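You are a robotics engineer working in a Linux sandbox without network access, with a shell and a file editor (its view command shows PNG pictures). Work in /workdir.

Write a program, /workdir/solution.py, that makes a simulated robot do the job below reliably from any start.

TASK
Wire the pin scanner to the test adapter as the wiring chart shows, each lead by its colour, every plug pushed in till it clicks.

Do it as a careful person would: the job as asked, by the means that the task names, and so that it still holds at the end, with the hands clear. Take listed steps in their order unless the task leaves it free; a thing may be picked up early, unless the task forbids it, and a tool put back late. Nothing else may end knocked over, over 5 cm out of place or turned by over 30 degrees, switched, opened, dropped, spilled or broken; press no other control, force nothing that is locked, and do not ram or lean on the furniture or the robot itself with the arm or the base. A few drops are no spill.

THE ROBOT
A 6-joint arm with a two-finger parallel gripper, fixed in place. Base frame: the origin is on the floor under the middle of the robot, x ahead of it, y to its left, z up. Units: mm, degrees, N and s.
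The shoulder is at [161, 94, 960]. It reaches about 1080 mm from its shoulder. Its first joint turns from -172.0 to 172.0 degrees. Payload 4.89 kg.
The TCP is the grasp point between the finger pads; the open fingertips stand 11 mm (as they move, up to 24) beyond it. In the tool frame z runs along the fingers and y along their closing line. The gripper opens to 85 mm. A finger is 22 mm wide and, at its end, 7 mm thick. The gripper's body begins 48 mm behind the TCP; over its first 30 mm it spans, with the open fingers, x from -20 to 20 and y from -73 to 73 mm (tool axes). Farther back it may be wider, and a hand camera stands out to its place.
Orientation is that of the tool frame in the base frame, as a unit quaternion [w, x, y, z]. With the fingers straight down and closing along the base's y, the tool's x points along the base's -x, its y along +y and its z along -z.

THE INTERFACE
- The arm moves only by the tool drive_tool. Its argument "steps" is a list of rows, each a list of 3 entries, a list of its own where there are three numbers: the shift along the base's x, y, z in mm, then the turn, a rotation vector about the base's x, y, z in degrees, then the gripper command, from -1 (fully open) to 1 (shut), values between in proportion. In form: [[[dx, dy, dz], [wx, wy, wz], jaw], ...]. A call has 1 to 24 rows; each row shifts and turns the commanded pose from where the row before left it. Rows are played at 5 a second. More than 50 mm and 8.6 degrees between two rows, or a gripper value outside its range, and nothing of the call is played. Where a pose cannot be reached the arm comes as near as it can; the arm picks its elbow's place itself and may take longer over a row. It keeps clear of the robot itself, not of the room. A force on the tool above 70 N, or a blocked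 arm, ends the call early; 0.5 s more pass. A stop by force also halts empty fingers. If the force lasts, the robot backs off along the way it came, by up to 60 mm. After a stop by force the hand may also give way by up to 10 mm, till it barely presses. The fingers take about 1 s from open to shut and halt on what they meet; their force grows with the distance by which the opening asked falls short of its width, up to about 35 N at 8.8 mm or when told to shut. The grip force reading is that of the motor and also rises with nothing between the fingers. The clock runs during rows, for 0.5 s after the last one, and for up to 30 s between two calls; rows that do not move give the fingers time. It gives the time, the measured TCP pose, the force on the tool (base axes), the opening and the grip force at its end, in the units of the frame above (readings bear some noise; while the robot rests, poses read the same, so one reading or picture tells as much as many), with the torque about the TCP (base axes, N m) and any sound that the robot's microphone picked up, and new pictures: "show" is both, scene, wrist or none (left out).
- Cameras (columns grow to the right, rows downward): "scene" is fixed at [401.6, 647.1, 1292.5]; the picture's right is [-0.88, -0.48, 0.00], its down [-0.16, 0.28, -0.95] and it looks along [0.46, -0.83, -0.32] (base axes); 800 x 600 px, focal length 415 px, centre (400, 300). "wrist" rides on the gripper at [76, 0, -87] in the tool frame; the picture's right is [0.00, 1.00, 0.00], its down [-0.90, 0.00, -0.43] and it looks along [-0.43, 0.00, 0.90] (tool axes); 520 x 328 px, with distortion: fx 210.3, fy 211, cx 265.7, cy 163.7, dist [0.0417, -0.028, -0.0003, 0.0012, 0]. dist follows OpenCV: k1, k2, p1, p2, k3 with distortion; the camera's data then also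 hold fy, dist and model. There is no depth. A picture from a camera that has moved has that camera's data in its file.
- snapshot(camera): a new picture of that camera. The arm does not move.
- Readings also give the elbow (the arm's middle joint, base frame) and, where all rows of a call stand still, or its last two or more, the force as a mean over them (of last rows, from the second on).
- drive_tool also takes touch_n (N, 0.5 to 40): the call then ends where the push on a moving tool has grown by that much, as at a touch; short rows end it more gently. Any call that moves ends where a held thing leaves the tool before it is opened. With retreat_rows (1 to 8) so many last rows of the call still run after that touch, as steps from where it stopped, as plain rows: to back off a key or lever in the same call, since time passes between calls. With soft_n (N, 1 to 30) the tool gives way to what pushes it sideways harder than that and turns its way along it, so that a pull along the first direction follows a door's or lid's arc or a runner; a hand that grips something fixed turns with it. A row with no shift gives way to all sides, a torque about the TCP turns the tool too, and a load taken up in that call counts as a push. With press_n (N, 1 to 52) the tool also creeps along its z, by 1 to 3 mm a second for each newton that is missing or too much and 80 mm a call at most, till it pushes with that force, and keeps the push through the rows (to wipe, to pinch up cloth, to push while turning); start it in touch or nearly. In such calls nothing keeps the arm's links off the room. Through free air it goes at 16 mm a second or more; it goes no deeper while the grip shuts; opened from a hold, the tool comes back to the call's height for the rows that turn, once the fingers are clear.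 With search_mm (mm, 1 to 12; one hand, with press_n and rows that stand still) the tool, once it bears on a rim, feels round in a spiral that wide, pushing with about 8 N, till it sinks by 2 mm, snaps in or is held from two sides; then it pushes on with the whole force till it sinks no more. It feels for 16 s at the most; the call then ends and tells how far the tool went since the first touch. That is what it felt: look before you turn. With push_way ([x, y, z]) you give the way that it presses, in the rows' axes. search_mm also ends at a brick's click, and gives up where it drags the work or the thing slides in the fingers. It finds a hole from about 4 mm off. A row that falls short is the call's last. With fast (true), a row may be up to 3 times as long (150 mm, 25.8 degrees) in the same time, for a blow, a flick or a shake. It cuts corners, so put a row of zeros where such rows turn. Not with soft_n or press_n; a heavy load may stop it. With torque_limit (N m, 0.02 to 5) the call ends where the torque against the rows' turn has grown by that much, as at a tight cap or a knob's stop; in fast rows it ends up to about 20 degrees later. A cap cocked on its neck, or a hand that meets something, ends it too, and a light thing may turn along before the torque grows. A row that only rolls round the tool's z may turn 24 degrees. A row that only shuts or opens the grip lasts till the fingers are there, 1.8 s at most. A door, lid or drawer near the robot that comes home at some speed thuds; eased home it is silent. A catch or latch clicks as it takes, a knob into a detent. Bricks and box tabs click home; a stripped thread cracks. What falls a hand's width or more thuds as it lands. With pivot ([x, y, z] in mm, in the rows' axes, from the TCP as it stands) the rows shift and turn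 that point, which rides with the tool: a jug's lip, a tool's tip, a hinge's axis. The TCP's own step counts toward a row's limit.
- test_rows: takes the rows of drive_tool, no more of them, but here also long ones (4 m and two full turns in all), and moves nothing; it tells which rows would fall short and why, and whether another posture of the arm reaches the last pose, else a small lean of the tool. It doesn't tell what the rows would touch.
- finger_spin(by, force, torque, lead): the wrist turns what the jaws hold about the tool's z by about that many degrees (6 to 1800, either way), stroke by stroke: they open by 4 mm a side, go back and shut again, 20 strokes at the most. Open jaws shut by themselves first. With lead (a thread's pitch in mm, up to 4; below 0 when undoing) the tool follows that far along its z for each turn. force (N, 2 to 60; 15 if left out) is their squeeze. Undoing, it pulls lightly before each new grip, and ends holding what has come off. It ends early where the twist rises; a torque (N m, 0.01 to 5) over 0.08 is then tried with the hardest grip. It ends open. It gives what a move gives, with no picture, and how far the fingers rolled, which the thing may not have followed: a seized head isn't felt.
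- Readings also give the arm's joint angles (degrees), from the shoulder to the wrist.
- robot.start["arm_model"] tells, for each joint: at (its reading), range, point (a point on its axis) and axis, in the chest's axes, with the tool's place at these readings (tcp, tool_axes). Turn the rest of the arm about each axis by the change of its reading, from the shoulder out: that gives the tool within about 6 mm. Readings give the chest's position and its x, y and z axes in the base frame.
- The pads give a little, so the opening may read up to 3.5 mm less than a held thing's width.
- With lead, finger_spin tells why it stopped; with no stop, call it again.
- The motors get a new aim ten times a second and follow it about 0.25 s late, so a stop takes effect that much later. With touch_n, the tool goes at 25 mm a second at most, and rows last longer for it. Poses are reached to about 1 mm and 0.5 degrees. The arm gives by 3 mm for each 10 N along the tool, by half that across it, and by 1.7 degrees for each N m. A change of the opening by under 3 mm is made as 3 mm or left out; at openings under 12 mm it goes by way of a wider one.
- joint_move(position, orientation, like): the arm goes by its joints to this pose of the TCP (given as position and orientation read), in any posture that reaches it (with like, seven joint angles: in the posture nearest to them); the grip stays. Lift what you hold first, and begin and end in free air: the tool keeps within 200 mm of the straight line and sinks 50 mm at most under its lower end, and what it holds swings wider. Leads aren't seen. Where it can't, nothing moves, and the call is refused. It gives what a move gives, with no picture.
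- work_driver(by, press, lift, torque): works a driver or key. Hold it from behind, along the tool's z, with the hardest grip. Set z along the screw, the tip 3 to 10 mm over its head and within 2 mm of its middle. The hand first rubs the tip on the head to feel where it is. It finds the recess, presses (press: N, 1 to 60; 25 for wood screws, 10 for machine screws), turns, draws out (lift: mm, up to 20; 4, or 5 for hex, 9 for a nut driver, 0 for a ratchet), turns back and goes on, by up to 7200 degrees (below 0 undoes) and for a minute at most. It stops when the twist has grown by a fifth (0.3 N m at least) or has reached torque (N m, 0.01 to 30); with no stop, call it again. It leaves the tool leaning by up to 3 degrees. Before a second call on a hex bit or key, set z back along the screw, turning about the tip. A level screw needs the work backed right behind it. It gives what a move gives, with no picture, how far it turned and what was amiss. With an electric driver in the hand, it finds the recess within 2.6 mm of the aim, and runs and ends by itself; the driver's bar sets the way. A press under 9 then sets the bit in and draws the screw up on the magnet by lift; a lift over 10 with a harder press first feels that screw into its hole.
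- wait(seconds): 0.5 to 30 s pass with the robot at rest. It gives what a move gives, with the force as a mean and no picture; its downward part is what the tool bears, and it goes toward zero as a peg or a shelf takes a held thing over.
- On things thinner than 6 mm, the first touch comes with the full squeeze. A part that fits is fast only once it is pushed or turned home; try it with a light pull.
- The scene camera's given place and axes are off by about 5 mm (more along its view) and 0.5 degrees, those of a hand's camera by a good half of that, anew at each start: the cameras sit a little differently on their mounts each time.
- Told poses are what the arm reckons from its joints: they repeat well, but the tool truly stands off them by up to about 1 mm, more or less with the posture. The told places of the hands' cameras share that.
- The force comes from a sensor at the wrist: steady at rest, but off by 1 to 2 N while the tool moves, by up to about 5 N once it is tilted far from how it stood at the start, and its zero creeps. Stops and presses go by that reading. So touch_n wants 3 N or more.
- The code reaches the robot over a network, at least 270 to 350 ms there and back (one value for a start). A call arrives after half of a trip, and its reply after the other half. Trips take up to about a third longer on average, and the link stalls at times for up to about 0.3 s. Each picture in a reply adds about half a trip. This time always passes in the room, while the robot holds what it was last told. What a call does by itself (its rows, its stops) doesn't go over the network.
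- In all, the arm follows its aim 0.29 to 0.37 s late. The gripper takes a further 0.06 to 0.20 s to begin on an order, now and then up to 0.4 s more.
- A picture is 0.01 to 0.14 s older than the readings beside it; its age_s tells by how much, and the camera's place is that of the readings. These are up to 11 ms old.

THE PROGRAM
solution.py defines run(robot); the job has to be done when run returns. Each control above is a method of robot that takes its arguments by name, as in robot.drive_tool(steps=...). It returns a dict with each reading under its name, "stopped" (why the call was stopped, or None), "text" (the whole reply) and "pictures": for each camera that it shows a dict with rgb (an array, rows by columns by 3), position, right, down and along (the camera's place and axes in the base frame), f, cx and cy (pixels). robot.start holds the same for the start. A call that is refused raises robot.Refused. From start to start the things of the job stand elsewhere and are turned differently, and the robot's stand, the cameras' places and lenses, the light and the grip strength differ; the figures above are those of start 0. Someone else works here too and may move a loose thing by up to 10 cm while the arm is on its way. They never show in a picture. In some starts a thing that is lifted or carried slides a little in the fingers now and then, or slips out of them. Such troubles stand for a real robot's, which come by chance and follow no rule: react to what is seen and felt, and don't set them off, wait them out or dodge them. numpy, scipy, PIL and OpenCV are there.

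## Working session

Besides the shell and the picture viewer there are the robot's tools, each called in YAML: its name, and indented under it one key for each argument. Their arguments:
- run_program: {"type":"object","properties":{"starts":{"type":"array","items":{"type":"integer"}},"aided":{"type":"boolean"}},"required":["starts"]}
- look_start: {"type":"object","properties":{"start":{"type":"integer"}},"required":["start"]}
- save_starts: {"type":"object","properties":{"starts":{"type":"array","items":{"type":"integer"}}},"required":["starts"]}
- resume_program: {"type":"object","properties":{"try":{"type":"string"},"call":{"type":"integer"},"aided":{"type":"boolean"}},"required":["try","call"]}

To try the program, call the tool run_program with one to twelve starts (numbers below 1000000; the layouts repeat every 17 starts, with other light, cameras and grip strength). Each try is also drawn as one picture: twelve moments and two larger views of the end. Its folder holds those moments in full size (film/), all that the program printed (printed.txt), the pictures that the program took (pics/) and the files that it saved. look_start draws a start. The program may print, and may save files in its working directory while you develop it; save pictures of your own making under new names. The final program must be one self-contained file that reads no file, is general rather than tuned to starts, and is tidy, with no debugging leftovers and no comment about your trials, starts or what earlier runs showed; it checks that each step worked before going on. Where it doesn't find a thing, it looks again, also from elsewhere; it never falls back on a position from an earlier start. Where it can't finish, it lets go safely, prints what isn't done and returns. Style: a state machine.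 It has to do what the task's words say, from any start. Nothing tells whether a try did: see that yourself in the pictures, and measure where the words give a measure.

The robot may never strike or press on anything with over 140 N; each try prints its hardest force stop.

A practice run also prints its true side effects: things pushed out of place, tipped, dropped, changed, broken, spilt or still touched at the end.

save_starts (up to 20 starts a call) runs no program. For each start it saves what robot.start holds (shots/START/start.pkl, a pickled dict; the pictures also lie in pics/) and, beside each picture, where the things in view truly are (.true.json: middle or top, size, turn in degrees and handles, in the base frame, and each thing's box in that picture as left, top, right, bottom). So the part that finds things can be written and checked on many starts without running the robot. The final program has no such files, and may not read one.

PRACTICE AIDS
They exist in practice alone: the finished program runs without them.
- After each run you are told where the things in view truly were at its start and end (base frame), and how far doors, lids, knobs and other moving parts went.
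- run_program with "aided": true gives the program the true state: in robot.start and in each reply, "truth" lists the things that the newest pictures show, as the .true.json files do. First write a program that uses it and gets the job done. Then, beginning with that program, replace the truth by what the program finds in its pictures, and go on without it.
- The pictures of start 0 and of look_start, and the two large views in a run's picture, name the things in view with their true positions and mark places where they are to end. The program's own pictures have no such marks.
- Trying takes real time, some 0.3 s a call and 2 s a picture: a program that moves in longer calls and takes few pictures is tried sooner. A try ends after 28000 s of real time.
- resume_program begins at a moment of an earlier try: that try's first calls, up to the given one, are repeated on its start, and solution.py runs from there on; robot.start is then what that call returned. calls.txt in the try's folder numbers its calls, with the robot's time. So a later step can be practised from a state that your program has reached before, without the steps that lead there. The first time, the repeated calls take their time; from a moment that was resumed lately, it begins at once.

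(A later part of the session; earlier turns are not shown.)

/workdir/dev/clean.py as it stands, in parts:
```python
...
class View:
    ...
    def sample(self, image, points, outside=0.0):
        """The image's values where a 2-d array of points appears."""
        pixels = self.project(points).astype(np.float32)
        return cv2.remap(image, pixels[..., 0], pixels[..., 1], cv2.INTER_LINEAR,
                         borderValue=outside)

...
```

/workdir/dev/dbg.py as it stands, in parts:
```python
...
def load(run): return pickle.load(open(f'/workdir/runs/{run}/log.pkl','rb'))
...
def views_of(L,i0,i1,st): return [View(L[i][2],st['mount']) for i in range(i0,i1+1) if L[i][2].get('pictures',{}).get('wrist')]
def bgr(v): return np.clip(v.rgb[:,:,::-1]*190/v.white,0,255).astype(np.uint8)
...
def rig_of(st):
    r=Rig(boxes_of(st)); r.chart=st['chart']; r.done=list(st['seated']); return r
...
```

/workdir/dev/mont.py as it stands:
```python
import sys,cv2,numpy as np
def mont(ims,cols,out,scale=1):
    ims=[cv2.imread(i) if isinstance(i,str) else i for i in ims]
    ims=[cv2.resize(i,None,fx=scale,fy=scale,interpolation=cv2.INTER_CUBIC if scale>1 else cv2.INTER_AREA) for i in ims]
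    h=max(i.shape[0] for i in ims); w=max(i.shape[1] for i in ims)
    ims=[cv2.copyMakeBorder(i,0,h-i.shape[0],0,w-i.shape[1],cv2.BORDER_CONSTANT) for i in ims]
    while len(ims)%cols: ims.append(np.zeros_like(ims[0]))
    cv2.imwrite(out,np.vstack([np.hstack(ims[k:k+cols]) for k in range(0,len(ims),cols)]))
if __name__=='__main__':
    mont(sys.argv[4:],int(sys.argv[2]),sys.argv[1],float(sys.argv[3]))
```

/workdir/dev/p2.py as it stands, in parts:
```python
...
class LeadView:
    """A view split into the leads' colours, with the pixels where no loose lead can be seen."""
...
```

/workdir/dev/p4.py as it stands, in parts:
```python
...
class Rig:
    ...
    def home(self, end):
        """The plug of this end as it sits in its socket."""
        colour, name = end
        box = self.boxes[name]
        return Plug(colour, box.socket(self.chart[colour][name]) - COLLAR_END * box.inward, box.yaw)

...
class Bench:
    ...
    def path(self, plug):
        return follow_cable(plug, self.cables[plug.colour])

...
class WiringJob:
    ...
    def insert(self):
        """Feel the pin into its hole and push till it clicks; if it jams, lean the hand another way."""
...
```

```bash
cd /workdir; cat dev/p1.py dev/p3.py
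```

```text
"""Wire the pin scanner to the test adapter as the wiring chart shows.

The wrist camera finds the two rows of sockets, reads the chart and maps the leads.
Each plug is then gripped by its barrel, lined up with its socket and pushed till it
clicks. Units are mm, degrees and N, in the base frame unless said otherwise.
"""
from dataclasses import dataclass, replace
from enum import Enum, auto
from functools import cached_property
from itertools import product

import cv2
import numpy as np
from scipy import ndimage
from scipy.optimize import least_squares, linear_sum_assignment
from scipy.spatial import cKDTree
from scipy.spatial.transform import Rotation

UP = np.array([0.0, 0.0, 1.0])

# Hue and saturation of each lead's colour in a white-balanced picture.
COLOURS = {"red": (0, 0.58), "yellow": (48, 0.62), "green": (143, 0.44), "blue": (222, 0.58)}

# The two boxes.
LABELS = {"scanner": "1234", "adapter": "ABCD"}
BOX_WIDTH, BOX_DEPTH, BOX_HEIGHT = 200.0, 120.0, 75.0
SOCKET_PITCH, SOCKET_HEIGHT = 45, 45.0
HOLE_RADIUS, RING_RADIUS = 3.5, 8.0
SOCKET_SHADES = {"scanner": (0.25, 0.8, 1.0), "adapter": (0.25, 1.0, 0.45)}  # hole, ring, face

# A plug, along its axis from the middle of its barrel.
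BARREL_HALF, BARREL_RADIUS = 14.0, 7.0
SLEEVE_END, COLLAR_END, PIN_END = -25.0, 18.0, 27.0
CABLE_RADIUS, CABLE_LENGTH = 2.0, 475.0

# The hand and how it works.
FINGERTIP = 24.0  # how far the nearly shut fingers end beyond the TCP
OPENING = 22.0  # the opening that straddles a barrel
TILT = 10.0  # the hand leans back from the pin, which keeps it off the boxes and adds reach
HAND_LENGTH = 242.0  # from the wrist to the TCP
WRIST_REACH = 900.0  # from the shoulder, with the elbow still well bent
WRIST_RANGE = 150.0
TRAVEL_HEIGHT = 120.0  # of the TCP over the table; the fingers then pass over the boxes
CARRY_HEIGHT = 95.0  # a held plug then just passes over the seated ones
PUSH = 24.0
MOST_ROUNDS = 40


# ----------------------------------------------------------------------------- geometry

def heading_vector(yaw):
    return np.array([np.cos(np.radians(yaw)), np.sin(np.radians(yaw)), 0.0])


def heading_of(vector):
    return float(np.degrees(np.arctan2(vector[1], vector[0])))


def wrap(angle):
    return (angle + 180.0) % 360.0 - 180.0


def hand_attitude(yaw, tilt=0.0, roll=0.0):
    """Fingers down and the camera looking toward yaw; tilt swings the fingertips forward."""
    return Rotation.from_euler("ZXY", [yaw, roll, 180.0 - tilt], degrees=True)


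def plane_grid(origin, across, down, columns, rows):
    return origin + columns[None, :, None] * across + rows[:, None, None] * down


def peak(score):
    """Column, row (to a fraction of a cell) and height of a map's maximum."""
    row, col = np.unravel_index(np.argmax(score), score.shape)

    def refine(line, i):
        if not 0 < i < len(line) - 1:
            return float(i)
        bend = line[i - 1] - 2 * line[i] + line[i + 1]
        return i + (0.5 * (line[i - 1] - line[i + 1]) / bend if bend < 0 else 0.0)

    return refine(score[row], col), refine(score[:, col], row), float(score[row, col])


@dataclass
class Box:
    """A box, given by the middle of its row of sockets and the way that plugs go in."""
    name: str
    middle: np.ndarray
    yaw: float

    @property
    def inward(self):
        return heading_vector(self.yaw)

    @property
    def left(self):
        return heading_vector(self.yaw + 90)

    def socket(self, index):
        return self.middle + (1.5 - index) * SOCKET_PITCH * self.left

    @property
    def axes(self):
        return np.array([self.inward, self.left, UP])

    @property
    def centre(self):
        return self.middle + np.array([BOX_DEPTH / 2, 0, BOX_HEIGHT / 2 - SOCKET_HEIGHT]) @ self.axes

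    def edges(self):
        """Points along the box's edges."""
        bars = np.array(list(product(np.linspace(-0.5, 0.5, 41), (-0.5, 0.5), (-0.5, 0.5))))
        cube = np.concatenate([np.roll(bars, k, axis=1) for k in range(3)])
        return self.centre + (cube * [BOX_DEPTH, BOX_WIDTH, BOX_HEIGHT]) @ self.axes

    def distance(self, points):
        """Signed distance of points from the box."""
        excess = np.abs((points - self.centre) @ self.axes.T)
        excess -= np.array([BOX_DEPTH, BOX_WIDTH, BOX_HEIGHT]) / 2
        return np.linalg.norm(np.maximum(excess, 0), axis=-1) + np.minimum(excess.max(-1), 0)


# ------------------------------------------------------------------------------- camera

class View:
    """A wrist picture. mount corrects the camera's told place (3 shifts, 3 turns)."""

    def __init__(self, reply, mount):
        picture = reply["pictures"]["wrist"]
        self.rgb = np.asarray(picture["rgb"], np.float32)
        self.grey = self.rgb.mean(2)
        self.told_centre = np.array(picture["position"], float)
        self.told_axes = np.array([picture["right"], picture["down"], picture["along"]], float)
        self.lens = np.array([[picture["f"], 0, picture["cx"]],
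                              [0, picture.get("fy", picture["f"]), picture["cy"]], [0, 0, 1.0]])
        self.distortion = np.array(picture.get("dist", np.zeros(5)), float)
        self.tcp, self.attitude = pose_of(reply)
        self.opening = reply["grip_width"]
        self.remount(mount)

        white = np.median(self.rgb[self.grey >= np.percentile(self.grey, 60)], axis=0) + 1
        balanced = cv2.GaussianBlur(self.rgb * (white.mean() / white), (0, 0), 0.6)
        self.white = float(white.mean())
        self.value = balanced.max(2)
        self.hue = cv2.cvtColor(balanced, cv2.COLOR_RGB2HSV)[..., 0]
        self.saturation = (self.value - balanced.min(2)) / (self.value + 12)

    def remount(self, mount):
        self.centre = self.told_centre + mount[:3] @ self.told_axes
        self.axes = Rotation.from_rotvec(mount[3:], degrees=True).as_matrix() @ self.told_axes

    def project(self, points):
        local = (np.asarray(points, float) - self.centre) @ self.axes.T
        depth = np.maximum(local[..., 2], 1e-3)
        x, y = local[..., 0] / depth, local[..., 1] / depth
        k1, k2, p1, p2, k3 = self.distortion
        shrink = np.minimum(1, 8 / np.maximum(np.hypot(x, y), 1e-9))
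        x, y = x * shrink, y * shrink
        r2 = np.minimum(x * x + y * y, 2.6)  # the lens model holds within the picture only
        gain = 1 + r2 * (k1 + r2 * (k2 + r2 * k3))
        u = x * gain + 2 * p1 * x * y + p2 * (r2 + 2 * x * x)
        v = y * gain + p1 * (r2 + 2 * y * y) + 2 * p2 * x * y
        return np.stack([u * self.lens[0, 0] + self.lens[0, 2],
                         v * self.lens[1, 1] + self.lens[1, 2]], -1)

    def rays(self, pixels):
        flat = cv2.undistortPoints(np.asarray(pixels, float).reshape(-1, 1, 2),
                                   self.lens, self.distortion).reshape(-1, 2)
        rays = np.c_[flat, np.ones(len(flat))] @ self.axes
        return rays / np.linalg.norm(rays, axis=1, keepdims=True)

    def sample(self, image, points, outside=0.0):
        """The image's values where a 2-d array of points appears."""
        pixels = self.project(points).astype(np.float32)
        return cv2.remap(image, pixels[..., 0], pixels[..., 1], cv2.INTER_LINEAR,
                         borderValue=outside)

    def tint(self, colour):
        """How strongly each pixel shows this colour; a lead's own pixels reach 1 or more."""
        hue, saturation = COLOURS[colour]
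        match = np.clip((30 - np.abs(wrap(self.hue - hue))) / 12, 0, 1)
        return (match * self.saturation / (0.8 * saturation)).astype(np.float32)


def pose_of(reply):
    w, x, y, z = reply["orientation"]
    return np.array(reply["position"], float), Rotation.from_quat([x, y, z, w])


# ------------------------------------------------------------------------------ sockets

def spot_adapter(view):
    """Rough places of dark blue blocks that may be the adapter, ranged by their size."""
    blue = (np.abs(view.hue - 218) < 25) & (view.saturation > 0.16) & (view.value < view.white)
    blue = cv2.morphologyEx(cv2.medianBlur(blue.astype(np.uint8), 9), cv2.MORPH_OPEN,
                            np.ones((9, 9), np.uint8))
    count, labels, stats, _ = cv2.connectedComponentsWithStats(blue)
    places = []
    for i in sorted(range(1, count), key=lambda k: -stats[k, cv2.CC_STAT_AREA]):
        rays = view.rays(np.argwhere(labels == i)[:, ::-1])
        if len(rays) < 400 or rays[:, 2].max() > -0.15:
            continue
        flat = rays[:, :2] / -rays[:, 2:]
        middle, size, _ = cv2.minAreaRect(flat.astype(np.float32))
        places.append(view.centre + np.array([*middle, -1.0]) * 1.1 * BOX_WIDTH / max(size))
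    return places


def socket_template(name, cell):
    steps = np.arange(-round(10 / cell), round(10 / cell) + 1) * cell
    radius = np.hypot(*np.meshgrid(steps, steps))
    hole, ring, face = SOCKET_SHADES[name]
    edges = [HOLE_RADIUS - 1, HOLE_RADIUS + 1, RING_RADIUS - 1, RING_RADIUS + 1]
    return np.interp(radius, edges, [hole, ring, ring, face]).astype(np.float32)


def find_boxes(view, guess, yaw_guess):
    """Search upright planes round the guess for each box's row of four sockets."""
    columns, rows = np.arange(-320.0, 321), np.arange(-50.0, 111)
    best = {name: (0.55, None) for name in LABELS}
    for yaw, scale in product(yaw_guess + np.arange(-20, 21, 4), 1.02 ** np.arange(-18, 19)):
        origin = view.centre + scale * (guess - view.centre)
        right = heading_vector(yaw - 90)
        face = view.sample(view.grey, plane_grid(origin, right, -UP, columns, rows))
        for name in LABELS:
            match = cv2.matchTemplate(face, socket_template(name, 1.0), cv2.TM_CCOEFF_NORMED)
            span = match.shape[1] - 3 * SOCKET_PITCH
            four = np.array([match[:, k * SOCKET_PITCH:k * SOCKET_PITCH + span] for k in range(4)])
            col, row, score = peak((four.mean(0) + four.min(0)) / 2)
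            if score > best[name][0]:
                across = columns[0] + col + 10 + 1.5 * SOCKET_PITCH
                middle = origin + across * right - (rows[0] + row + 10) * UP
                best[name] = (score, Box(name, middle, float(yaw)))
    return {name: box for name, (_, box) in best.items() if box}


def find_socket(view, box, index, reach):
    """Where on the box's face the view shows this socket, or None."""
    cell = 0.4
    steps = np.arange(-round((10 + reach) / cell), round((10 + reach) / cell) + 1) * cell
    grid = plane_grid(box.socket(index), -box.left, -UP, steps, steps)
    match = cv2.matchTemplate(view.sample(view.grey, grid), socket_template(box.name, cell),
                              cv2.TM_CCOEFF_NORMED)
    col, row, score = peak(match)
    across, down = (np.array([col, row]) - (len(match) - 1) / 2) * cell
    if score < 0.75 or max(abs(across), abs(down)) > reach - cell:
        return None
    return box.socket(index) - across * box.left - down * UP


def adjust_rig(views, boxes, mount, reach):
    """Fit the boxes and the camera's mount to the sockets that the views show."""
    names = list(boxes)
    sightings = []
    for view in views:
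        view.remount(mount)
        for name, index in product(names, range(4)):
            seen = find_socket(view, boxes[name], index, reach)
            if seen is not None:
                sightings.append((view, name, index, view.project(seen)))

    def unpack(x):
        return {name: Box(name, x[6 + 4 * k:9 + 4 * k], x[9 + 4 * k])
                for k, name in enumerate(names)}

    def misfit(x):
        fitted = unpack(x)
        for view in views:
            view.remount(x[:6])
        errors = [(view.project(fitted[name].socket(index)) - pixel) / 0.3
                  for view, name, index, pixel in sightings]
        return np.concatenate(errors + [x[:3] / 2.0, x[3:6] / 0.25, (x[6:] - start[6:]) / 30])

    start = np.concatenate([mount] + [[*boxes[name].middle, boxes[name].yaw] for name in names])
    x = least_squares(misfit, start, loss="soft_l1", f_scale=2.0).x
    counts = [sum(name == sighting[1] for sighting in sightings) for name in names]
    return unpack(x), x[:6], min(counts)


# ---------------------------------------------------------------------------------- arm

class Arm:
    """Moves the tool and keeps the latest readings and all sounds heard."""

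    def __init__(self, robot):
        self.robot = robot
        self.reply = robot.start
        self.jaw = -1.0
        self.mount = np.zeros(6)
        self.sounds = ""
        self.shoulder = robot.start["chest position"] + np.dot(robot.start["arm_model"]["point"][0],
                                                               robot.start["chest axes"])
        first = View(robot.start, self.mount)
        self.eye = first.attitude.inv().apply(first.centre - first.tcp)
        gaze = first.attitude.inv().apply(first.axes[2])
        self.gaze_tilt = float(np.degrees(np.arctan2(-gaze[0], gaze[2])))

    @property
    def position(self):
        return pose_of(self.reply)[0]

    @property
    def attitude(self):
        return pose_of(self.reply)[1]

    @property
    def force(self):
        return np.array(self.reply.get("mean force", self.reply["ft_force"]), float)

    @property
    def opening(self):
        return self.reply["grip_width"]

    def reaches(self, position, attitude):
        wrist = position - HAND_LENGTH * attitude.apply(UP)
        return np.linalg.norm(wrist - self.shoulder) < WRIST_REACH

    def is_at(self, position, attitude):
        turn = (attitude * self.attitude.inv()).magnitude()
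        return np.linalg.norm(position - self.position) < 4 and np.degrees(turn) < 3

    def heard(self, sound):
        """Whether this sound has come since the last time that it was asked for."""
        heard = sound in self.sounds
        self.sounds = self.sounds.replace(sound, "")
        return heard

    def drive(self, moves, **options):
        """Play (shift, turn) rows. True if nothing stopped them."""
        steps = [[[float(v) for v in shift], [float(v) for v in turn], self.jaw]
                 for shift, turn in moves]
        self.reply = self.robot.drive_tool(steps=steps, **options)
        self.sounds += str(self.reply.get("heard") or "")
        return not self.reply["stopped"]

    def rest(self, rows=2, **options):
        return self.drive([(np.zeros(3), np.zeros(3))] * rows, **options)

    def move(self, position, attitude=None, step=45.0, rest=0, show="none", **options):
        """Go in a straight line. True if nothing stopped the move."""
        shift = np.asarray(position, float) - self.position
        turn = np.zeros(3)
        if attitude is not None:
            turn = (attitude * self.attitude.inv()).as_rotvec(degrees=True)
        count = int(max(1, np.ceil(np.linalg.norm(shift) / step), np.ceil(np.linalg.norm(turn) / 8)))
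        moves = [(shift / count, turn / count)] * count + [(np.zeros(3), np.zeros(3))] * rest
        while len(moves) > 24:
            if not self.drive(moves[:24], **options):
                return False
            moves = moves[24:]
        return self.drive(moves, show=show, **options)

    def set_opening(self, width):
        """The opening that the fingers take up with the next rows."""
        self.jaw = float(np.clip(1 - 2 * width / 85, -1, 1))

    def view(self):
        if not self.reply.get("pictures", {}).get("wrist"):
            self.rest(1, show="wrist")
        return View(self.reply, self.mount)

    def look_at(self, target, distance, yaw, slant, above=15.0):
        """View the target along a line that leans from the vertical by slant, or more for reach.

        The target appears by the angle above clear of the picture's middle, away from the fingers.
        """
        for lean in slant + np.arange(0, 31, 3):
            sight = np.sin(np.radians(lean)) * heading_vector(yaw) - np.cos(np.radians(lean)) * UP
            attitude = hand_attitude(yaw, lean + above - self.gaze_tilt)
            height = distance * np.cos(np.radians(slant))
            position = target + sight * height / sight[2] - attitude.apply(self.eye)
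            if self.reaches(position, attitude) or lean > 70:
                break
        self.move(position, attitude, rest=2, show="wrist")
        return self.view()
```

```bash
cd /workdir; cat dev/p2.py
```

```text
# -------------------------------------------------------------------------------- chart

def find_bars(view, colour):
    """Straight level bars of a colour, each as the rays to its left and its right end."""
    count, labels = cv2.connectedComponents((view.tint(colour) > 0.45).astype(np.uint8))
    bars = []
    for i in range(1, count):
        pixels = np.argwhere(labels == i)[:, ::-1].astype(float)
        if len(pixels) < 100:
            continue
        offsets = pixels - pixels.mean(0)
        long, short = np.linalg.svd(offsets, full_matrices=False)[2]
        along = offsets @ long
        if np.ptp(along) > 60 and np.ptp(along) > 10 * np.ptp(offsets @ short) and abs(long[0]) > 0.85:
            ends = view.rays([pixels.mean(0) + along.min() * long, pixels.mean(0) + along.max() * long])
            bars.append(ends if np.cross(ends[1], ends[0])[2] > 0 else ends[::-1])
    return bars


def find_chart_rows(view):
    """The chart's colour bars from top to bottom, as (colour, rays to the ends), or None."""
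    best, rows = 0.15, None
    for bars in product(*(find_bars(view, colour) for colour in COLOURS)):
        ordered = sorted(zip(COLOURS, bars), key=lambda row: -row[1][:, 2].sum())
        ends = np.array([bar for _, bar in ordered])
        unevenness = np.abs(np.diff(ends, 2, axis=0)).max() / np.linalg.norm(ends[0, 0] - ends[0, 1])
        if unevenness < best:
            best, rows = unevenness, ordered
    return rows


def glyph(ink):
    """The largest mark that is clear of the edges, scaled to a fixed size and unit norm."""
    count, labels, stats, _ = cv2.connectedComponentsWithStats((ink > 0.5).astype(np.uint8))
    marks = [(area, x, y, w, h) for x, y, w, h, area in stats[1:]
             if w < 0.95 * ink.shape[1] and 0.35 * len(ink) < h < 0.95 * len(ink) and w > 0.3 * h]
    if not marks:
        return np.zeros(24 * 24)
    _, x, y, w, h = max(marks)
    patch = cv2.GaussianBlur(cv2.resize(ink[y:y + h, x:x + w], (24, 24)), (0, 0), 1.2).ravel()
    return (patch - patch.mean()) / (np.linalg.norm(patch - patch.mean()) + 1e-6)


def printed_glyph(character):
    ink = np.zeros((100, 100), np.float32)
    cv2.putText(ink, character, (20, 78), cv2.FONT_HERSHEY_SIMPLEX, 2.6, 1.0, 9)
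    if character == "1":
        cv2.line(ink, (33, 78), (63, 78), 1.0, 9)
    return glyph(ink)


def read_chart(view, rows):
    """For each colour, the index of its socket on each box; None if a label is unclear."""
    rays = np.concatenate([bar for _, bar in rows]) @ view.axes.T
    sheet = np.array([[end, row] for row in range(4) for end in (0.0, 1.0)])
    warp = cv2.findHomography(sheet, rays[:, :2] / rays[:, 2:])[0]
    wiring = {colour: {} for colour, _ in rows}
    for name, middle in (("scanner", -0.105), ("adapter", 1.105)):
        marks = []
        for row in range(4):
            cell = plane_grid(np.array([middle, row, 1.0]), np.eye(3)[0], np.eye(3)[1],
                              np.linspace(-0.09, 0.09, 48), np.linspace(-0.38, 0.38, 48))
            grey = view.sample(view.grey, view.centre + 100 * cell @ warp.T @ view.axes)
            dark, paper = np.percentile(grey, (3, 80))
            marks.append(glyph(np.clip((paper - grey) / (paper - dark + 1), 0, 1).astype(np.float32)))
        likeness = np.array(marks) @ np.array([printed_glyph(c) for c in LABELS[name]]).T
        for row, index in zip(*linear_sum_assignment(-likeness)):
            if likeness[row, index] < max(0.5, likeness[row].max()):
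                return None
            wiring[rows[row][0]][name] = int(index)
    return wiring


# ------------------------------------------------------------------------- hand's shape

def fingertip(opening):
    """How far the fingers end beyond the TCP; they swing on links 57 mm long."""
    return FINGERTIP - 57.0 + np.sqrt(57.0 ** 2 - (opening / 2 - 5.5) ** 2)


def hand_parts(opening):
    """Convex parts of one half of the hand: outline in the tool's (y, z), half depth in x."""
    y, z = opening / 2, fingertip(opening)

    def link(a, b, radius):
        angles = np.radians(np.arange(0, 360, 30))
        circle = radius * np.c_[np.cos(angles), np.sin(angles)]
        return cv2.convexHull(np.r_[circle + a, circle + b].astype(np.float32))[:, 0]

    knuckle, elbow = (y + 7.5, z - 44.5), (y + 25.5, z - 51)
    crank = (np.interp(opening, (0, 40, 85), (55.5, 61, 62)), np.interp(opening, (0, 85), (-64, -88)))
    return [(np.array([(y, z), (y + 7, z), (y + 7, z - 38), (y, z - 38)]), 11.0),
            (np.array([(y + 7, z - 6), (y + 14, z - 24), (y + 14, z - 42), (y + 7, z - 42)]), 8.0),
            (link(knuckle, elbow, 6.5), 13.5),
            (link(elbow, crank, 6.0), 13.5),
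            (link(knuckle, (13, -78), 6.0), 19.5),
            (np.array([(0, -62), (40, -62), (45, -140), (0, -140)]), 38.0)]


def hand_shadow(view):
    """The pixels that the hand hides."""
    hidden = np.zeros(view.grey.shape, np.uint8)
    for (outline, half), side in product(hand_parts(view.opening), (-1, 1)):
        corners = [(x, side * y, z) for y, z in outline for x in (-half, half) if z > -100]
        fill_hull(hidden, view.project(view.tcp + view.attitude.apply(corners)))
    return hidden


def fill_hull(mask, pixels):
    cv2.fillConvexPoly(mask, cv2.convexHull(np.round(pixels).astype(np.int32)), 1)


# -------------------------------------------------------------------------------- leads

@dataclass
class Plug:
    colour: str
    centre: np.ndarray  # the middle of the barrel
    yaw: float  # where the pin points
    pitch: float = 0.0
    misfit: float = 0.0
    seen: bool = True  # or else only inferred from where its cable goes out of sight

    @property
    def axis(self):
        pitch = np.radians(self.pitch)
        return np.cos(pitch) * heading_vector(self.yaw) + np.sin(pitch) * UP

    @property
    def tail(self):
        return self.centre + SLEEVE_END * self.axis

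    def ring(self, along, radius):
        side = heading_vector(self.yaw + 90)
        angles = np.radians(np.arange(0, 360, 15))[:, None]
        return self.centre + along * self.axis + radius * (
            np.cos(angles) * side + np.sin(angles) * np.cross(self.axis, side))

    def balls(self):
        """The plug's body as rows of (x, y, z, radius)."""
        shape = ((-24, 3), (-18, 4), (-9, 7), (-3, 7), (3, 7), (9, 7), (14, 6), (20, 2.5), (25, 2.5))
        return np.array([[*(self.centre + along * self.axis), radius] for along, radius in shape])

    def outline_distance(self, view, pixels):
        """Signed distance of pixels from the outline of the plug's coloured parts."""
        def part(front, back):
            rim = view.project(np.r_[self.ring(*front), self.ring(*back)])
            hull = rim[cv2.convexHull(rim.astype(np.float32), returnPoints=False)[:, 0]]
            edges = np.roll(hull, -1, 0) - hull
            normals = edges[:, ::-1] * [1, -1] / (np.linalg.norm(edges, axis=1)[:, None] + 1e-9)
            return (pixels @ normals.T - (hull * normals).sum(1)).max(1)

        distance = np.min([part((BARREL_HALF, BARREL_RADIUS - 0.2), (-BARREL_HALF, BARREL_RADIUS - 0.2)),
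                           part((-BARREL_HALF, 4.5), (SLEEVE_END, 2.7)),
                           part((SLEEVE_END, CABLE_RADIUS), (SLEEVE_END - 14, CABLE_RADIUS))], 0)
        if (view.centre - self.centre) @ self.axis > BARREL_HALF + 10:
            distance = np.maximum(distance, -part((COLLAR_END, 5.8), (BARREL_HALF, 5.8)))
        return distance


class LeadView:
    """A view split into the leads' colours, with the pixels where no loose lead can be seen."""

    def __init__(self, view, boxes=(), seated=()):
        self.view = view
        hidden = hand_shadow(view)
        for box in boxes:
            fill_hull(hidden, view.project(box.edges()))
        for plug in seated:
            fill_hull(hidden, view.project(np.r_[plug.ring(COLLAR_END, 8), plug.ring(-18, 8)]))
        hidden[[0, -1]] = hidden[:, [0, -1]] = 1
        self.visible = 1 - cv2.dilate(hidden, np.ones((5, 5), np.uint8)).astype(np.float32)
        self.tints = {colour: view.tint(colour) * self.visible for colour in COLOURS}


def fit_plug(guess, scenes, spread):
    """Fit a plug's outline to the views; spread is the doubt in (x, y, z, yaw, pitch)."""
    patches, obscured = [], []
    for scene in scenes:
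        zone = np.zeros(scene.visible.shape, np.uint8)
        fill_hull(zone, scene.view.project(np.r_[guess.ring(21, 12), guess.ring(-19, 12),
                                                 guess.ring(-31, 5)]))
        others = sum(tint for colour, tint in scene.tints.items() if colour != guess.colour)
        covered = cv2.dilate((others > 0.3).astype(np.uint8), np.ones((3, 3), np.uint8))
        rows, cols = np.nonzero(zone * scene.visible * (1 - covered))
        ends = guess.centre + np.array([[[-20.0], [0.0], [16.0]]]) * guess.axis
        if len(rows) > 60 and scene.view.sample(scene.visible, ends).mean() > 0.6:
            tint = scene.tints[guess.colour][rows, cols]
            full = max(0.95 * np.percentile(tint, 88), 0.75)
            patches.append((scene.view, np.c_[cols, rows].astype(float), np.minimum(tint / full, 1)))
            obscured.append(covered[zone > 0].mean())
    if not patches:
        return None

    def posed(x):
        return Plug(guess.colour, guess.centre + x[:3], wrap(guess.yaw + x[3]), guess.pitch + x[4])

    def cover(x):
        return np.concatenate([0.5 - 0.5 * np.tanh(posed(x).outline_distance(view, pixels) - 0.7 * np.tanh(x[5]))
                               for view, pixels, _ in patches])

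    seen = np.concatenate([tint for _, _, tint in patches])
    x = least_squares(lambda x: np.r_[(cover(x) - seen) / 0.8, x[:5] / spread, x[5] / 0.4],
                      np.zeros(6), method="lm", ftol=1e-4, max_nfev=140).x
    plug, drawn = posed(x), cover(x)
    plug.misfit = float(np.sum((drawn - seen) ** 2) / (drawn.sum() + 1) + 0.2 * np.mean(obscured))
    return plug


def plug_candidates(scene, colour, height):
    """Places and headings where a view shows something like a barrel lying at this height."""
    view = scene.view
    reach = 1.25 * (view.centre[2] - height)
    steps = np.arange(-reach, reach)
    origin = np.array([*view.centre[:2], height])
    solid = np.clip((scene.tints[colour] - 0.4) / 0.4, 0, 1)
    flat = view.sample(solid, plane_grid(origin, np.eye(3)[1], np.eye(3)[0], steps, steps))
    mass = cv2.GaussianBlur(flat, (0, 0), 6)
    spots = np.argwhere((mass > 0.42) & (mass < 0.93) & (mass == ndimage.maximum_filter(mass, 15)))

    inside = [(a, b) for a in range(-12, 13, 4) for b in (-4.5, 0, 4.5)]
    tail = [(a, 0) for a in range(-36, -16, 3)]
    outside = ([(a, b) for a in range(-12, 13, 6) for b in (-12, 12)]
               + [(a, b) for a in (21, 24, 27) for b in (-3, 0, 3)]
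               + [(a, b) for a in (-26, -30, -34) for b in (-7, 7)])
    probes = np.array(inside + tail + outside, float)
    weights = np.concatenate([np.full(len(group), share / len(group))
                              for group, share in ((inside, 0.7), (tail, 0.3), (outside, -1.0))])
    trials = np.array(list(product(range(0, 360, 8), range(-9, 10, 3), (-2, 0, 2))), float)
    turn = np.exp(1j * np.radians(trials[:, 0]))
    shift = turn * (trials[:, 1] + 1j * trials[:, 2])
    pattern = shift[:, None] + turn[:, None] * (probes[:, 0] + 1j * probes[:, 1])
    found = []
    for row, col in spots:
        scores = ndimage.map_coordinates(flat, [row + pattern.real, col + pattern.imag], order=1) @ weights
        best = np.argmax(scores)
        if scores[best] > 0.45:
            offset = [steps[row] + shift[best].real, steps[col] + shift[best].imag, 0]
            rank = scores[best] - 0.3 * np.linalg.norm(offset) / reach
            found.append((rank, Plug(colour, origin + offset, wrap(trials[best, 0]))))
    return found


def find_plugs(scenes, colour, table, count):
    """The clearest loose plugs of a colour that the views show, up to this count."""
    guesses = [found for scene in scenes for found in plug_candidates(scene, colour, table + BARREL_RADIUS)]
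    plugs = []

    def is_new(plug):
        return all(np.linalg.norm(plug.centre - other.centre) > 12 for other in plugs)

    for _, guess in sorted(guesses, key=lambda found: -found[0])[:14]:
        if is_new(guess) and sum(plug.misfit < 0.06 for plug in plugs) < count:
            plug = fit_plug(guess, scenes, np.array([10, 10, 2, 15, 8]))
            if plug and plug.misfit < 0.2 and is_new(plug):
                plugs.append(plug)
    return sorted(plugs, key=lambda plug: plug.misfit)[:count]


def trace_cable(scenes, colour, table, plugs):
    """Points along the middle of a cable, with heights from where the views agree."""
    ridges, gaps = [], []
    for scene in scenes:
        mask = (scene.tints[colour] > 0.35).astype(np.uint8)
        count, labels, stats, _ = cv2.connectedComponentsWithStats(mask)
        depth = cv2.distanceTransform(mask, cv2.DIST_L2, 5)
        widest = 16 * scene.view.lens[0, 0] / (scene.view.centre[2] - table)
        slender = (stats[:, cv2.CC_STAT_AREA] > 25) & (ndimage.maximum(depth, labels, range(count)) < widest)
        ridge = (mask > 0) & slender[labels] & (depth > ndimage.maximum_filter(depth, 3) - 0.45)
        known = np.zeros_like(mask)
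        for plug in plugs:
            if plug.colour == colour:
                fill_hull(known, scene.view.project(np.r_[plug.ring(PIN_END, 9), plug.ring(-18, 9)]))
        ridges.append(np.argwhere(ridge & (known == 0))[:, ::-1])
        gaps.append(cv2.distanceTransform(1 - ridge.astype(np.uint8), cv2.DIST_L2, 5))
    heights = np.arange(CABLE_RADIUS, 64, 1.5)
    points = [np.zeros((0, 3))]
    for scene, ridge in zip(scenes, ridges):
        if not len(ridge):
            continue
        rays = scene.view.rays(ridge)
        rays = rays[rays[:, 2] < -0.55]
        if not len(rays):
            continue
        ranges = (table + heights[None, :] - scene.view.centre[2]) / rays[:, 2:]
        trial = scene.view.centre + ranges[..., None] * rays[:, None, :]
        cost = np.tile(0.04 * heights, (len(rays), 1))
        witnesses = np.zeros_like(cost)
        for other, gap in zip(scenes, gaps):
            if other is not scene:
                sees = other.view.sample(other.visible, trial) > 0.99
                miss = other.view.sample(gap, trial)
                cost += np.where(sees, np.clip(miss, 0.5, 6), 2.0)
                witnesses += sees * np.where(miss < 3, 1, -1)
        best = (np.arange(len(rays)), cost.argmin(1))
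        points.append(trial[best][witnesses[best] >= 0])
    points = np.concatenate(points)
    points = points[np.unique(np.round(points / 1.5), axis=0, return_index=True)[1]]
    return points[cKDTree(points).query_ball_point(points, 5.0, return_length=True) >= 5]


def follow_cable(plug, points):
    """Points about 8 mm apart along a cable, from its plug on for as far as it can be made out."""
    path, way = [plug.tail], -plug.axis[:2]
    while len(path) < 40:
        offsets = (points - path[-1])[:, :2]
        ranges = np.linalg.norm(offsets, axis=1)
        ahead = (ranges > 6) & (ranges < 32) & (offsets @ way > 0.85 * ranges)
        if not ahead.any():
            break
        path.append(np.median(points[ahead & (ranges < ranges[ahead].min() + 4)], axis=0))
        way = heading_vector(heading_of(path[-1] - path[-2]))[:2]




def hidden_plugs(colour, points):
    """A plug for each place where a traced cable stops."""
    flat = points[:, :2]
    leads = [point - flat[near].mean(0) for point, near in zip(flat, cKDTree(flat).query_ball_point(flat, 40))]
    plugs = []
    for lead, point in sorted(zip(leads, points), key=lambda pair: -np.linalg.norm(pair[0])):
        if np.linalg.norm(lead) > 16 and all(np.linalg.norm(plug.tail - point) > 40 for plug in plugs):
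            yaw = heading_of(lead)
            plugs.append(Plug(colour, point - SLEEVE_END * heading_vector(yaw), yaw, seen=False))
    return plugs


def table_depth(scenes, origin, yaw):
    """How far before the origin the table ends, or how far the views show it to go on."""
    ahead = np.arange(120.0, 400, 2)
    grid = plane_grid(origin, heading_vector(yaw + 90), -heading_vector(yaw), np.arange(-250.0, 251, 5), ahead)
    contrast, depth, shown_to = 0.08, None, 0.0
    for scene in scenes:
        shown = scene.view.sample(scene.visible, grid) > 0.99
        shade = ndimage.median_filter(np.log(scene.view.sample(scene.view.rgb, grid) + 5), (13, 1, 1))
        change = np.linalg.norm(shade[:-4] - shade[4:], axis=2) * shown[:-4] * shown[4:]
        lines = np.percentile(change, 40, axis=1)
        lines -= np.median(lines[lines > 0]) if lines.any() else 0
        if lines.max() > contrast:
            contrast, depth = lines.max(), ahead[2 + lines.argmax()]
        shown_to = ahead[shown.mean(1) > 0.6].max(initial=shown_to)
    return float(depth or shown_to)
```

```bash
cd /workdir; cat dev/rec.py dev/dbg.py dev/summ.py dev/build.sh
```

```text
import pickle as _pickle, time as _time, traceback as _tb
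_LOG=[]; _TXT=[]
def _say(*a): _TXT.append(' '.join(str(x) for x in a))
def _pack(r):
    r=dict(r)
    if r.get('pictures'):
        r['pictures']={k:dict(p,rgb=np.asarray(p['rgb'],np.uint8)) for k,p in r['pictures'].items()}
    return r
class _Rec:
    def __init__(s, robot):
        s._r=robot; s.start=robot.start; s.Refused=robot.Refused; _LOG.append(('start',{},_pack(robot.start)))
    def __getattr__(s,name):
        f=getattr(s._r,name)
        def g(**k):
            r=f(**k); _LOG.append((name,k,_pack(r)))
            for l in r.get('text','').split('\n'):
                if 'leant' in l or 'out of reach' in l or 'blocked' in l: _say('  !!',len(_LOG)-1,l[:120]); _SEQ.append('!!')
            if r.get('heard') and r['heard']!='snap': _SEQ.append('('+str(r['heard'])+')')
            if r.get('heard') or (r.get('stopped') and 'as much as was asked' not in str(r['stopped'])) or 'search_mm' in k:
                _say('     #',len(_LOG)-1,'heard',r.get('heard'),'|',str(r.get('stopped'))[15:75].replace('it sank and bears again, or is held from two sides; the','sank'),'|',r.get('the tool went since the first touch'),r.get('position'),r.get('ft_force'),r.get('grip_width'))
            return r
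        return g
_SEQ=[]
def _wrap(name):
    f=getattr(WiringJob,name)
    def g(j):
        i0=len(_LOG); t0=_time.process_time(); s=f(j); x=''
        if name=='find_boxes' and j.rig: x=f"{[(b.middle.round(1).tolist(),round(float(b.yaw),1)) for b in j.rig.boxes.values()]} mount {j.arm.mount.round(2).tolist()}"
        if s is State.GRASP:
            p,q=j.plug,j.grip
            x=f"n={len(j.bench.loose)} D{j.bench.depth:.0f} {j.end[0]}-{j.end[1]} seen {int(p.seen)} at {p.centre.round(0)} yaw {p.yaw:.0f} pitch {p.pitch:.0f} m {p.misfit:.2f} {q.hold.name} d={np.linalg.norm(q.centre-p.centre):.0f} roll {q.roll} op {q.opening}"
            _SEQ.append(p.colour[0]+{'FIRM':'','LIGHT':'L','CABLE':'C'}.get(q.hold.name,'?'))
        if name=='grasp':
            x=f"w {j.arm.opening} z {j.arm.position[2]-j.grip.tcp[2]:.1f} inhand {None if j.in_hand is None else np.round(j.in_hand,1)}"
            if s is State.SURVEY: _SEQ[-1]+='-miss'
            elif s is State.SET_DOWN and j.grip.hold is Hold.FIRM: _SEQ[-1]+='-poor'
        if name=='carry':
            if s is not State.INSERT: _SEQ[-1]+='-lost'; x=f"w {j.arm.opening}"
        if name=='insert':
            x=j.held and f"slid {getattr(j,'slid',0):.1f} pitch {j.held.pitch:.1f} m {j.held.misfit:.2f} lean {j.lean:.1f}"
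            n=sum('search_mm' in l[1] for l in _LOG[i0:]); _SEQ[-1]+=str(n) if n!=1 else ''
        if name=='insert' and s is not State.SURVEY: _SEQ[-1]+='-'+s.name
        if name=='check': _SEQ.append('check%d'%len(j.rig.done)); x=j.checked
        _say(f"{j.arm.reply['t']:.0f}s [{i0}-{len(_LOG)-1}] cpu {_time.process_time()-t0:.1f} {name}->{s and s.name}",x)
        if j.rig: _STATE.append((name,i0,len(_LOG)-1,dict(boxes={n:(b.middle,b.yaw) for n,b in j.rig.boxes.items()},mount=j.arm.mount,table=j.rig.table,chart=j.rig.chart,seated=list(j.rig.done),end=j.end,in_hand=j.in_hand,grip=j.grip and (j.grip.hold.name,j.grip.centre,j.grip.yaw))))
        return s
    setattr(WiringJob,name,g)
_STATE=[]
for _s in State: _wrap(_s.name.lower())
_run=run
def run(robot):
    try: _run(_Rec(robot))
    except Exception: print(_tb.format_exc()[-900:])
    finally:
        print(' '.join(_SEQ), 't=%.0f'%_LOG[-1][2].get('t',0))
        _pickle.dump((_LOG,_STATE),open('log.pkl','wb')); open('trace.txt','w').write('\n'.join(_TXT)+'\n')
import pickle,sys,time; sys.path.insert(0,'/workdir/dev')
from clean import *
from mont import mont
def load(run): return pickle.load(open(f'/workdir/runs/{run}/log.pkl','rb'))
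def boxes_of(st): return {n:Box(n,m,y) for n,(m,y) in st['boxes'].items()}
def views_of(L,i0,i1,st): return [View(L[i][2],st['mount']) for i in range(i0,i1+1) if L[i][2].get('pictures',{}).get('wrist')]
def bgr(v): return np.clip(v.rgb[:,:,::-1]*190/v.white,0,255).astype(np.uint8)
def mosaic(V,st,scale=0.6):
    B=boxes_of(st); M=np.mean([b.middle for b in B.values()],0); M[2]=st['table']+5
    G=plane_grid(M,np.eye(3)[1],np.eye(3)[0],np.arange(-390,390,1/scale),np.arange(-330,30,1/scale))
    best=np.full(G.shape[:2],1e9); out=np.zeros(G.shape,np.uint8)
    for v in V:
        vis=v.sample((1-cv2.dilate(hand_shadow(v),np.ones((9,9),np.uint8))).astype(np.float32),G)>0.99
        d=np.where(vis,np.linalg.norm(G-v.centre,axis=2),1e9); m=d<best; out[m]=v.sample(bgr(v),G)[m]; best=np.minimum(best,d)
    return out
def rounds(run,lo=0,hi=99,scale=0.5,cols=4):
    L,S=load(run); ims=[]
    for name,i0,i1,st in S:
        if name=='survey' and i1>=i0:
            im=mosaic(views_of(L,i0,i1,st),st,scale); cv2.putText(im,f"{len(ims)}:{i0} {st['end'] and st['end'][0][0]+st['end'][1][0]}",(3,16),0,0.55,(255,0,255),2); ims.append(im)
            if st.get('grip'):
                r=rig_of(st); g=st['grip']; cv2.circle(im,(int((r.aside(g[1])+390)*scale),int((330-r.ahead(g[1]))*scale)),int(20*scale),{'FIRM':(255,255,255),'LIGHT':(255,255,0),'CABLE':(255,0,255)}[g[0]],1)
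    mont(ims[lo:hi],cols,'/workdir/v/a.png')
def truth(r,c): return [(t['centre'],t.get('tilt')) for t in r.get('truth',[]) if t['name']==c+' plug']
def pics(run,idx,cols=3,scale=1,crop=None,out='/workdir/v/b.png'):
    L,S=load(run); ims=[]
    for i in idx:
        im=bgr(View(L[i][2],np.zeros(6)))
        if crop: im=im[crop[0]:crop[1],crop[2]:crop[3]].copy()
        im=cv2.resize(im,None,fx=scale,fy=scale,interpolation=cv2.INTER_CUBIC); cv2.putText(im,str(i),(3,16),0,0.55,(255,0,255),2); ims.append(im)
    mont(ims,cols,out)
def rig_of(st):
    r=Rig(boxes_of(st)); r.chart=st['chart']; r.done=list(st['seated']); return r
def bench_at(run,call):
    L,S=load(run); name,i0,i1,st=[s for s in S if s[0]=='survey' and s[1]==call][0]
    return Bench(views_of(L,i0,i1,st),rig_of(st),Arm(type('R',(),{'start':L[0][2]})))
def resume(run,call):
    'append a resume stub to solution.py'
    L,S=load(run); st=[s for s in S if s[2]<=call][-1][3]
    open('/workdir/solution.py','a').write(f'''
def _run(robot):
    robot.start=dict(robot.drive_tool(steps=[[[0,0,0],[0,0,0],0.48]],show='wrist'),arm_model={L[0][2]['arm_model']})
    _LOG[0]=('start',dict(),_pack(robot.start))
    j=WiringJob(robot); j.arm.mount=np.array({st['mount'].tolist()}); j.arm.set_opening(22)
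    j.rig=Rig({{n:Box(n,np.array(m),y) for n,m,y in {[(n,m.tolist(),float(y)) for n,(m,y) in st['boxes'].items()]}}}); j.rig.chart={st['chart']}; j.rig.done={st['seated']}
    state=State.SURVEY
    while state: state=getattr(j,state.name.lower())()
''')
BGR={'red':(0,0,255),'yellow':(0,200,220),'green':(0,160,0),'blue':(255,0,0)}
def draw_bench(b,scale=1):
    im=np.full((int(470*scale),int(780*scale),3),255,np.uint8); r=b.rig
    px=lambda q:(int((r.aside(q)+390)*scale),int((350-r.ahead(q))*scale))
    cv2.line(im,px(r.spot(b.depth,-400)),px(r.spot(b.depth,400)),(99,99,99)); cv2.line(im,px(r.spot(0,-230)),px(r.spot(0,230)),(0,0,0))
    for c,P in b.cables.items():
        for q in P: cv2.circle(im,px(q),1,BGR[c],-1); cv2.circle(im,(px(q)[0],int((460-q[2]+r.table)*scale)),1,BGR[c],-1)
    for p in b.loose+r.seated():
        for q in p.balls(): cv2.circle(im,px(q[:3]),int(q[3]*scale),BGR[p.colour],-1 if p.seen else 1)
    for p in b.loose:
        for q in b.path(p): cv2.circle(im,px(q),1,(0,0,0),-1)
    return im
if __name__=='__main__':
    rounds(sys.argv[1],*[eval(a) for a in sys.argv[2:]])
import sys,glob,re; sys.path.insert(0,'/workdir/dev')
for d in sorted(glob.glob(f'/workdir/runs/{sys.argv[1]}_start*'),key=lambda d:int(d.split('start')[1])):
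    T=open(d+'/trace.txt').read()
    D=sorted(set(int(x) for x in re.findall(r' D(\d+)',T)))
    ck=re.findall(r'check->\w+ (.*)',T)
    c=eval(ck[0]) if ck else []
    print(d.split('_')[-1],'D',D[0],D[-1],'check x',[x and x[0][0] for x in c],'m',max([x[1] for x in c if x],default=0))
#!/bin/bash
cd /workdir
python3 - "$1" <<'P'
import sys
parts=[open(f'dev/p{i}.py').read().strip('\n') for i in (1,2,3,4)]
s='\n\n\n'.join(parts)+'\n'
open('dev/clean.py','w').write(s)
if sys.argv[1]!='final': s+=open('dev/rec.py').read()
open('solution.py','w').write(s)
P
python3 -c "import ast;ast.parse(open('/workdir/solution.py').read())"
```

```bash
cd /workdir; python3 dev/summ.py 010; for s in 4 5 9; do echo == $s; grep -n -B3 -A6 -m1 'check->' runs/010_start$s/trace.txt | cut -c1-420; done
```

```text
start1 D 278 280 check x [0.7, 0.5, 0.5, 0.9, 0.5, 0.3, 0.4, 0.5] m 0.01
start2 D 280 280 check x [1.0, 1.0, 0.7, 1.0, 0.7, 1.1, 0.8, 1.0] m 0.01
start4 D 278 282 check x [None, None, None, 0.6, None, None, None, 0.3] m 0.01
start5 D 278 280 check x [0.6, 1.0, 0.2, 0.8, -0.0, 0.1, 0.2, None] m 0.02
start6 D 278 280 check x [1.0, 1.2, 1.0, 1.1, 0.5, 0.8, 0.6, 1.1] m 0.02
start7 D 280 280 check x [1.0, 1.0, 1.1, 0.9, 1.0, 0.7, 0.8, 0.7] m 0.02
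start9 D 276 280 check x [1.2, None, 1.2, None, 0.6, None, 0.9, None] m 0.01
start10 D 276 280 check x [0.4, 0.6, 0.8, 0.3, 0.3, 0.6, 0.6, 0.6] m 0.02
start11 D 278 280 check x [0.9, 0.8, 0.8, 0.8, 0.8, 0.5, 1.0, 0.9] m 0.02
start13 D 278 280 check x [0.9, 0.6, 0.5, 1.0, 0.8, 1.0, 1.1, 0.9] m 0.01
start14 D 276 280 check x [1.1, 1.0, 1.1, 1.2, 0.6, 0.6, 0.7, 0.7] m 0.01
start15 D 278 280 check x [-1.9, 0.5, 0.7, 0.9, 0.5, 0.4, -2.0, 0.9] m 0.01
== 4
51-     # 195 heard snap | 10: sank  | [9.6, -1.0, 1.3] [825.0, -83.0, 807.1] [-1.9, -0.4, 1.3] 13.6
52-593s [194-197] cpu 0.2 insert->SURVEY slid 0.8 pitch 0.9 m 0.05 lean 7.3
53-593s [198-197] cpu 0.0 survey->CHECK 
54:602s [198-201] cpu 0.3 check->SURVEY [None, None, None, ([0.6, 0.7, 0.0], 0.01), None, None, None, ([0.3, 0.1, 0.1], 0.01)]
55-650s [202-208] cpu 132.1 survey->GRASP n=8 D280 blue-scanner seen 1 at [833. 144. 769.] yaw 9 pitch -13 m 0.17 CABLE d=39 roll 0.0 op 15.0
56-691s [209-213] cpu 0.0 grasp->SET_DOWN w 7.1 z 0.1 inhand [-5.5  0.  23.1]
57-699s [214-218] cpu 0.0 set_down->SURVEY 
58-746s [219-225] cpu 121.3 survey->GRASP n=8 D280 red-adapter seen 1 at [ 833. -179.  773.] yaw -6 pitch -8 m 0.19 FIRM d=6 roll -7 op 19.0
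59-784s [226-228] cpu 0.1 grasp->SURVEY w 19.2 z 85.7 inhand [-5.5  0.  23.1]
60-828s [229-235] cpu 130.6 survey->GRASP n=7 D278 red-adapter seen 1 at [ 832. -178.  773.] yaw -8 pitch -6 m 0.14 CABLE d=34 roll 0.0 op 15.0
== 5
55-     # 207 heard snap | 10: sank  | [8.1, -0.9, 1.6] [778.2, -128.8, 804.6] [-2.9, 0.1, 1.0] 13.6
56-617s [206-209] cpu 0.1 insert->SURVEY slid 0.7 pitch 0.2 m 0.03 lean 9.8
57-617s [210-209] cpu 0.0 survey->CHECK 
58:627s [210-213] cpu 0.8 check->SURVEY [([0.6, 0.1, 0.0], 0.01), ([1.0, 0.4, 0.1], 0.01), ([0.2, 0.1, 0.1], 0.02), ([0.8, 0.6, 0.0], 0.01), ([-0.0, 0.7, 0.3], 0.01), ([0.1, 0.4, 0.1], 0.01), ([0.2, 0.6, 0.5], 0.01), None]
59-648s [214-220] cpu 27.4 survey->GRASP n=3 D278 green-adapter seen 1 at [ 784. -133.  774.] yaw -4 pitch -12 m 0.18 CABLE d=33 roll 0.0 op 15.0
60-683s [221-225] cpu 0.0 grasp->SET_DOWN w 8.0 z -0.4 inhand [ 0.  -0.  19.7]
61-691s [226-230] cpu 0.0 set_down->SURVEY 
62-714s [231-237] cpu 27.5 survey->GRASP n=3 D278 green-adapter seen 1 at [ 782. -131.  775.] yaw -8 pitch -14 m 0.19 CABLE d=49 roll 0.0 op 15.0
63-749s [238-242] cpu 0.0 grasp->SET_DOWN w 2.4 z 0.2 inhand [ 0.  -0.  19.7]
64-757s [243-247] cpu 0.0 set_down->SURVEY 
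== 9
44-     # 157 heard snap | 10: sank  | [8.9, -0.1, 1.6] [879.7, -228.1, 805.5] [-2.6, 0.5, 1.8] 13.7
45-452s [156-159] cpu 0.2 insert->SURVEY slid 1.9 pitch -4.0 m 0.08 lean 8.8
46-452s [160-159] cpu 0.0 survey->CHECK 
47:462s [160-163] cpu 0.5 check->SURVEY [([1.2, 0.6, 0.0], 0.01), None, ([1.2, -0.5, 0.0], 0.01), None, ([0.6, 0.1, 0.3], 0.01), None, ([0.9, 1.0, 0.0], 0.01), None]
48-489s [164-170] cpu 39.4 survey->GRASP n=6 D280 red-scanner seen 1 at [885.  91. 771.] yaw 16 pitch -16 m 0.17 CABLE d=38 roll 0.0 op 15.0
49-530s [171-175] cpu 0.0 grasp->SET_DOWN w 9.1 z -0.1 inhand [-0.2  0.  19.9]
50-540s [176-180] cpu 0.0 set_down->SURVEY 
51-567s [181-187] cpu 44.3 survey->GRASP n=4 D280 red-scanner seen 1 at [885.  91. 771.] yaw 21 pitch -18 m 0.19 CABLE d=50 roll 0.0 op 15.0
52-608s [188-192] cpu 0.0 grasp->SET_DOWN w 2.9 z 0.1 inhand [-0.2  0.  19.9]
53-616s [193-197] cpu 0.0 set_down->SURVEY 
```

```bash
cd /workdir; cat > /tmp/a.py <<'E'
import sys; sys.path.insert(0,'/workdir/dev')
from dbg import *
ims=[]
for run,i0 in (('010_start4',198),('010_start5',210),('010_start9',160)):
    L,S=load(run); st=[s for s in S if s[2]==i0-1][0][3]; rig=rig_of(st)
    V=views_of(L,i0,i0+3,st)
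    for k,v in enumerate(V):
        sc=LeadView(v,rig.boxes.values()); name=list(rig.boxes)[k//2]
        out=[]
        for end in rig.done:
            if end[1]==name:
                g=rig.home(end); ends = g.centre + np.array([[[-20.0], [0.0], [16.0]]]) * g.axis
                out.append(v.sample(sc.visible,ends).round(1).tolist())
        print(run,k,(v.centre-rig.boxes[name].middle).round(),out)
        if k in (0,3):
            im=bgr(v); im[sc.visible<0.5]//=2; ims.append(im)
mont(ims,2,'/workdir/v/b.png')
E
python3 /tmp/a.py
```

```text
010_start4 0 [-75.  41. 168.] [[[1.0, 0.0, 0.0]], [[1.0, 0.699999988079071, 0.0]], [[1.0, 0.0, 0.0]], [[1.0, 0.30000001192092896, 0.0]]]
010_start4 1 [-75. -39. 168.] [[[1.0, 0.6000000238418579, 0.0]], [[1.0, 0.20000000298023224, 0.0]], [[1.0, 0.30000001192092896, 0.0]], [[1.0, 1.0, 0.0]]]
010_start4 2 [-75.  40. 169.] [[[1.0, 0.6000000238418579, 0.0]], [[1.0, 0.20000000298023224, 0.0]], [[1.0, 0.0, 0.0]], [[1.0, 0.8999999761581421, 0.0]]]
010_start4 3 [-75. -39. 168.] [[[1.0, 0.10000000149011612, 0.0]], [[1.0, 0.0, 0.0]], [[1.0, 0.0, 0.0]], [[1.0, 0.20000000298023224, 0.0]]]
010_start5 0 [-73.  39. 170.] [[[1.0, 1.0, 0.0]], [[1.0, 1.0, 0.0]], [[1.0, 1.0, 0.0]], [[1.0, 1.0, 0.0]]]
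010_start5 1 [-74. -40. 169.] [[[1.0, 0.4000000059604645, 0.0]], [[1.0, 1.0, 0.0]], [[1.0, 0.10000000149011612, 0.0]], [[1.0, 0.800000011920929, 0.0]]]
010_start5 2 [-74.  39. 169.] [[[1.0, 1.0, 0.0]], [[1.0, 0.800000011920929, 0.0]], [[1.0, 1.0, 0.0]], [[1.0, 0.5, 0.0]]]
010_start5 3 [-73. -41. 169.] [[[1.0, 1.0, 0.0]], [[1.0, 0.5, 0.0]], [[1.0, 1.0, 0.0]], [[1.0, 0.800000011920929, 0.0]]]
010_start9 0 [-73.  39. 170.] [[[1.0, 0.5, 0.0]], [[1.0, 0.699999988079071, 0.0]], [[1.0, 0.8999999761581421, 0.0]], [[1.0, 0.699999988079071, 0.0]]]
010_start9 1 [-74. -40. 169.] [[[1.0, 0.8999999761581421, 0.0]], [[1.0, 0.10000000149011612, 0.0]], [[1.0, 0.699999988079071, 0.0]], [[1.0, 0.800000011920929, 0.0]]]
010_start9 2 [-73.  40. 169.] [[[1.0, 0.8999999761581421, 0.0]], [[1.0, 0.6000000238418579, 0.0]], [[1.0, 0.5, 0.0]], [[1.0, 0.4000000059604645, 0.0]]]
010_start9 3 [-73. -41. 169.] [[[1.0, 1.0, 0.0]], [[1.0, 0.4000000059604645, 0.0]], [[1.0, 1.0, 0.0]], [[1.0, 0.699999988079071, 0.0]]]
```

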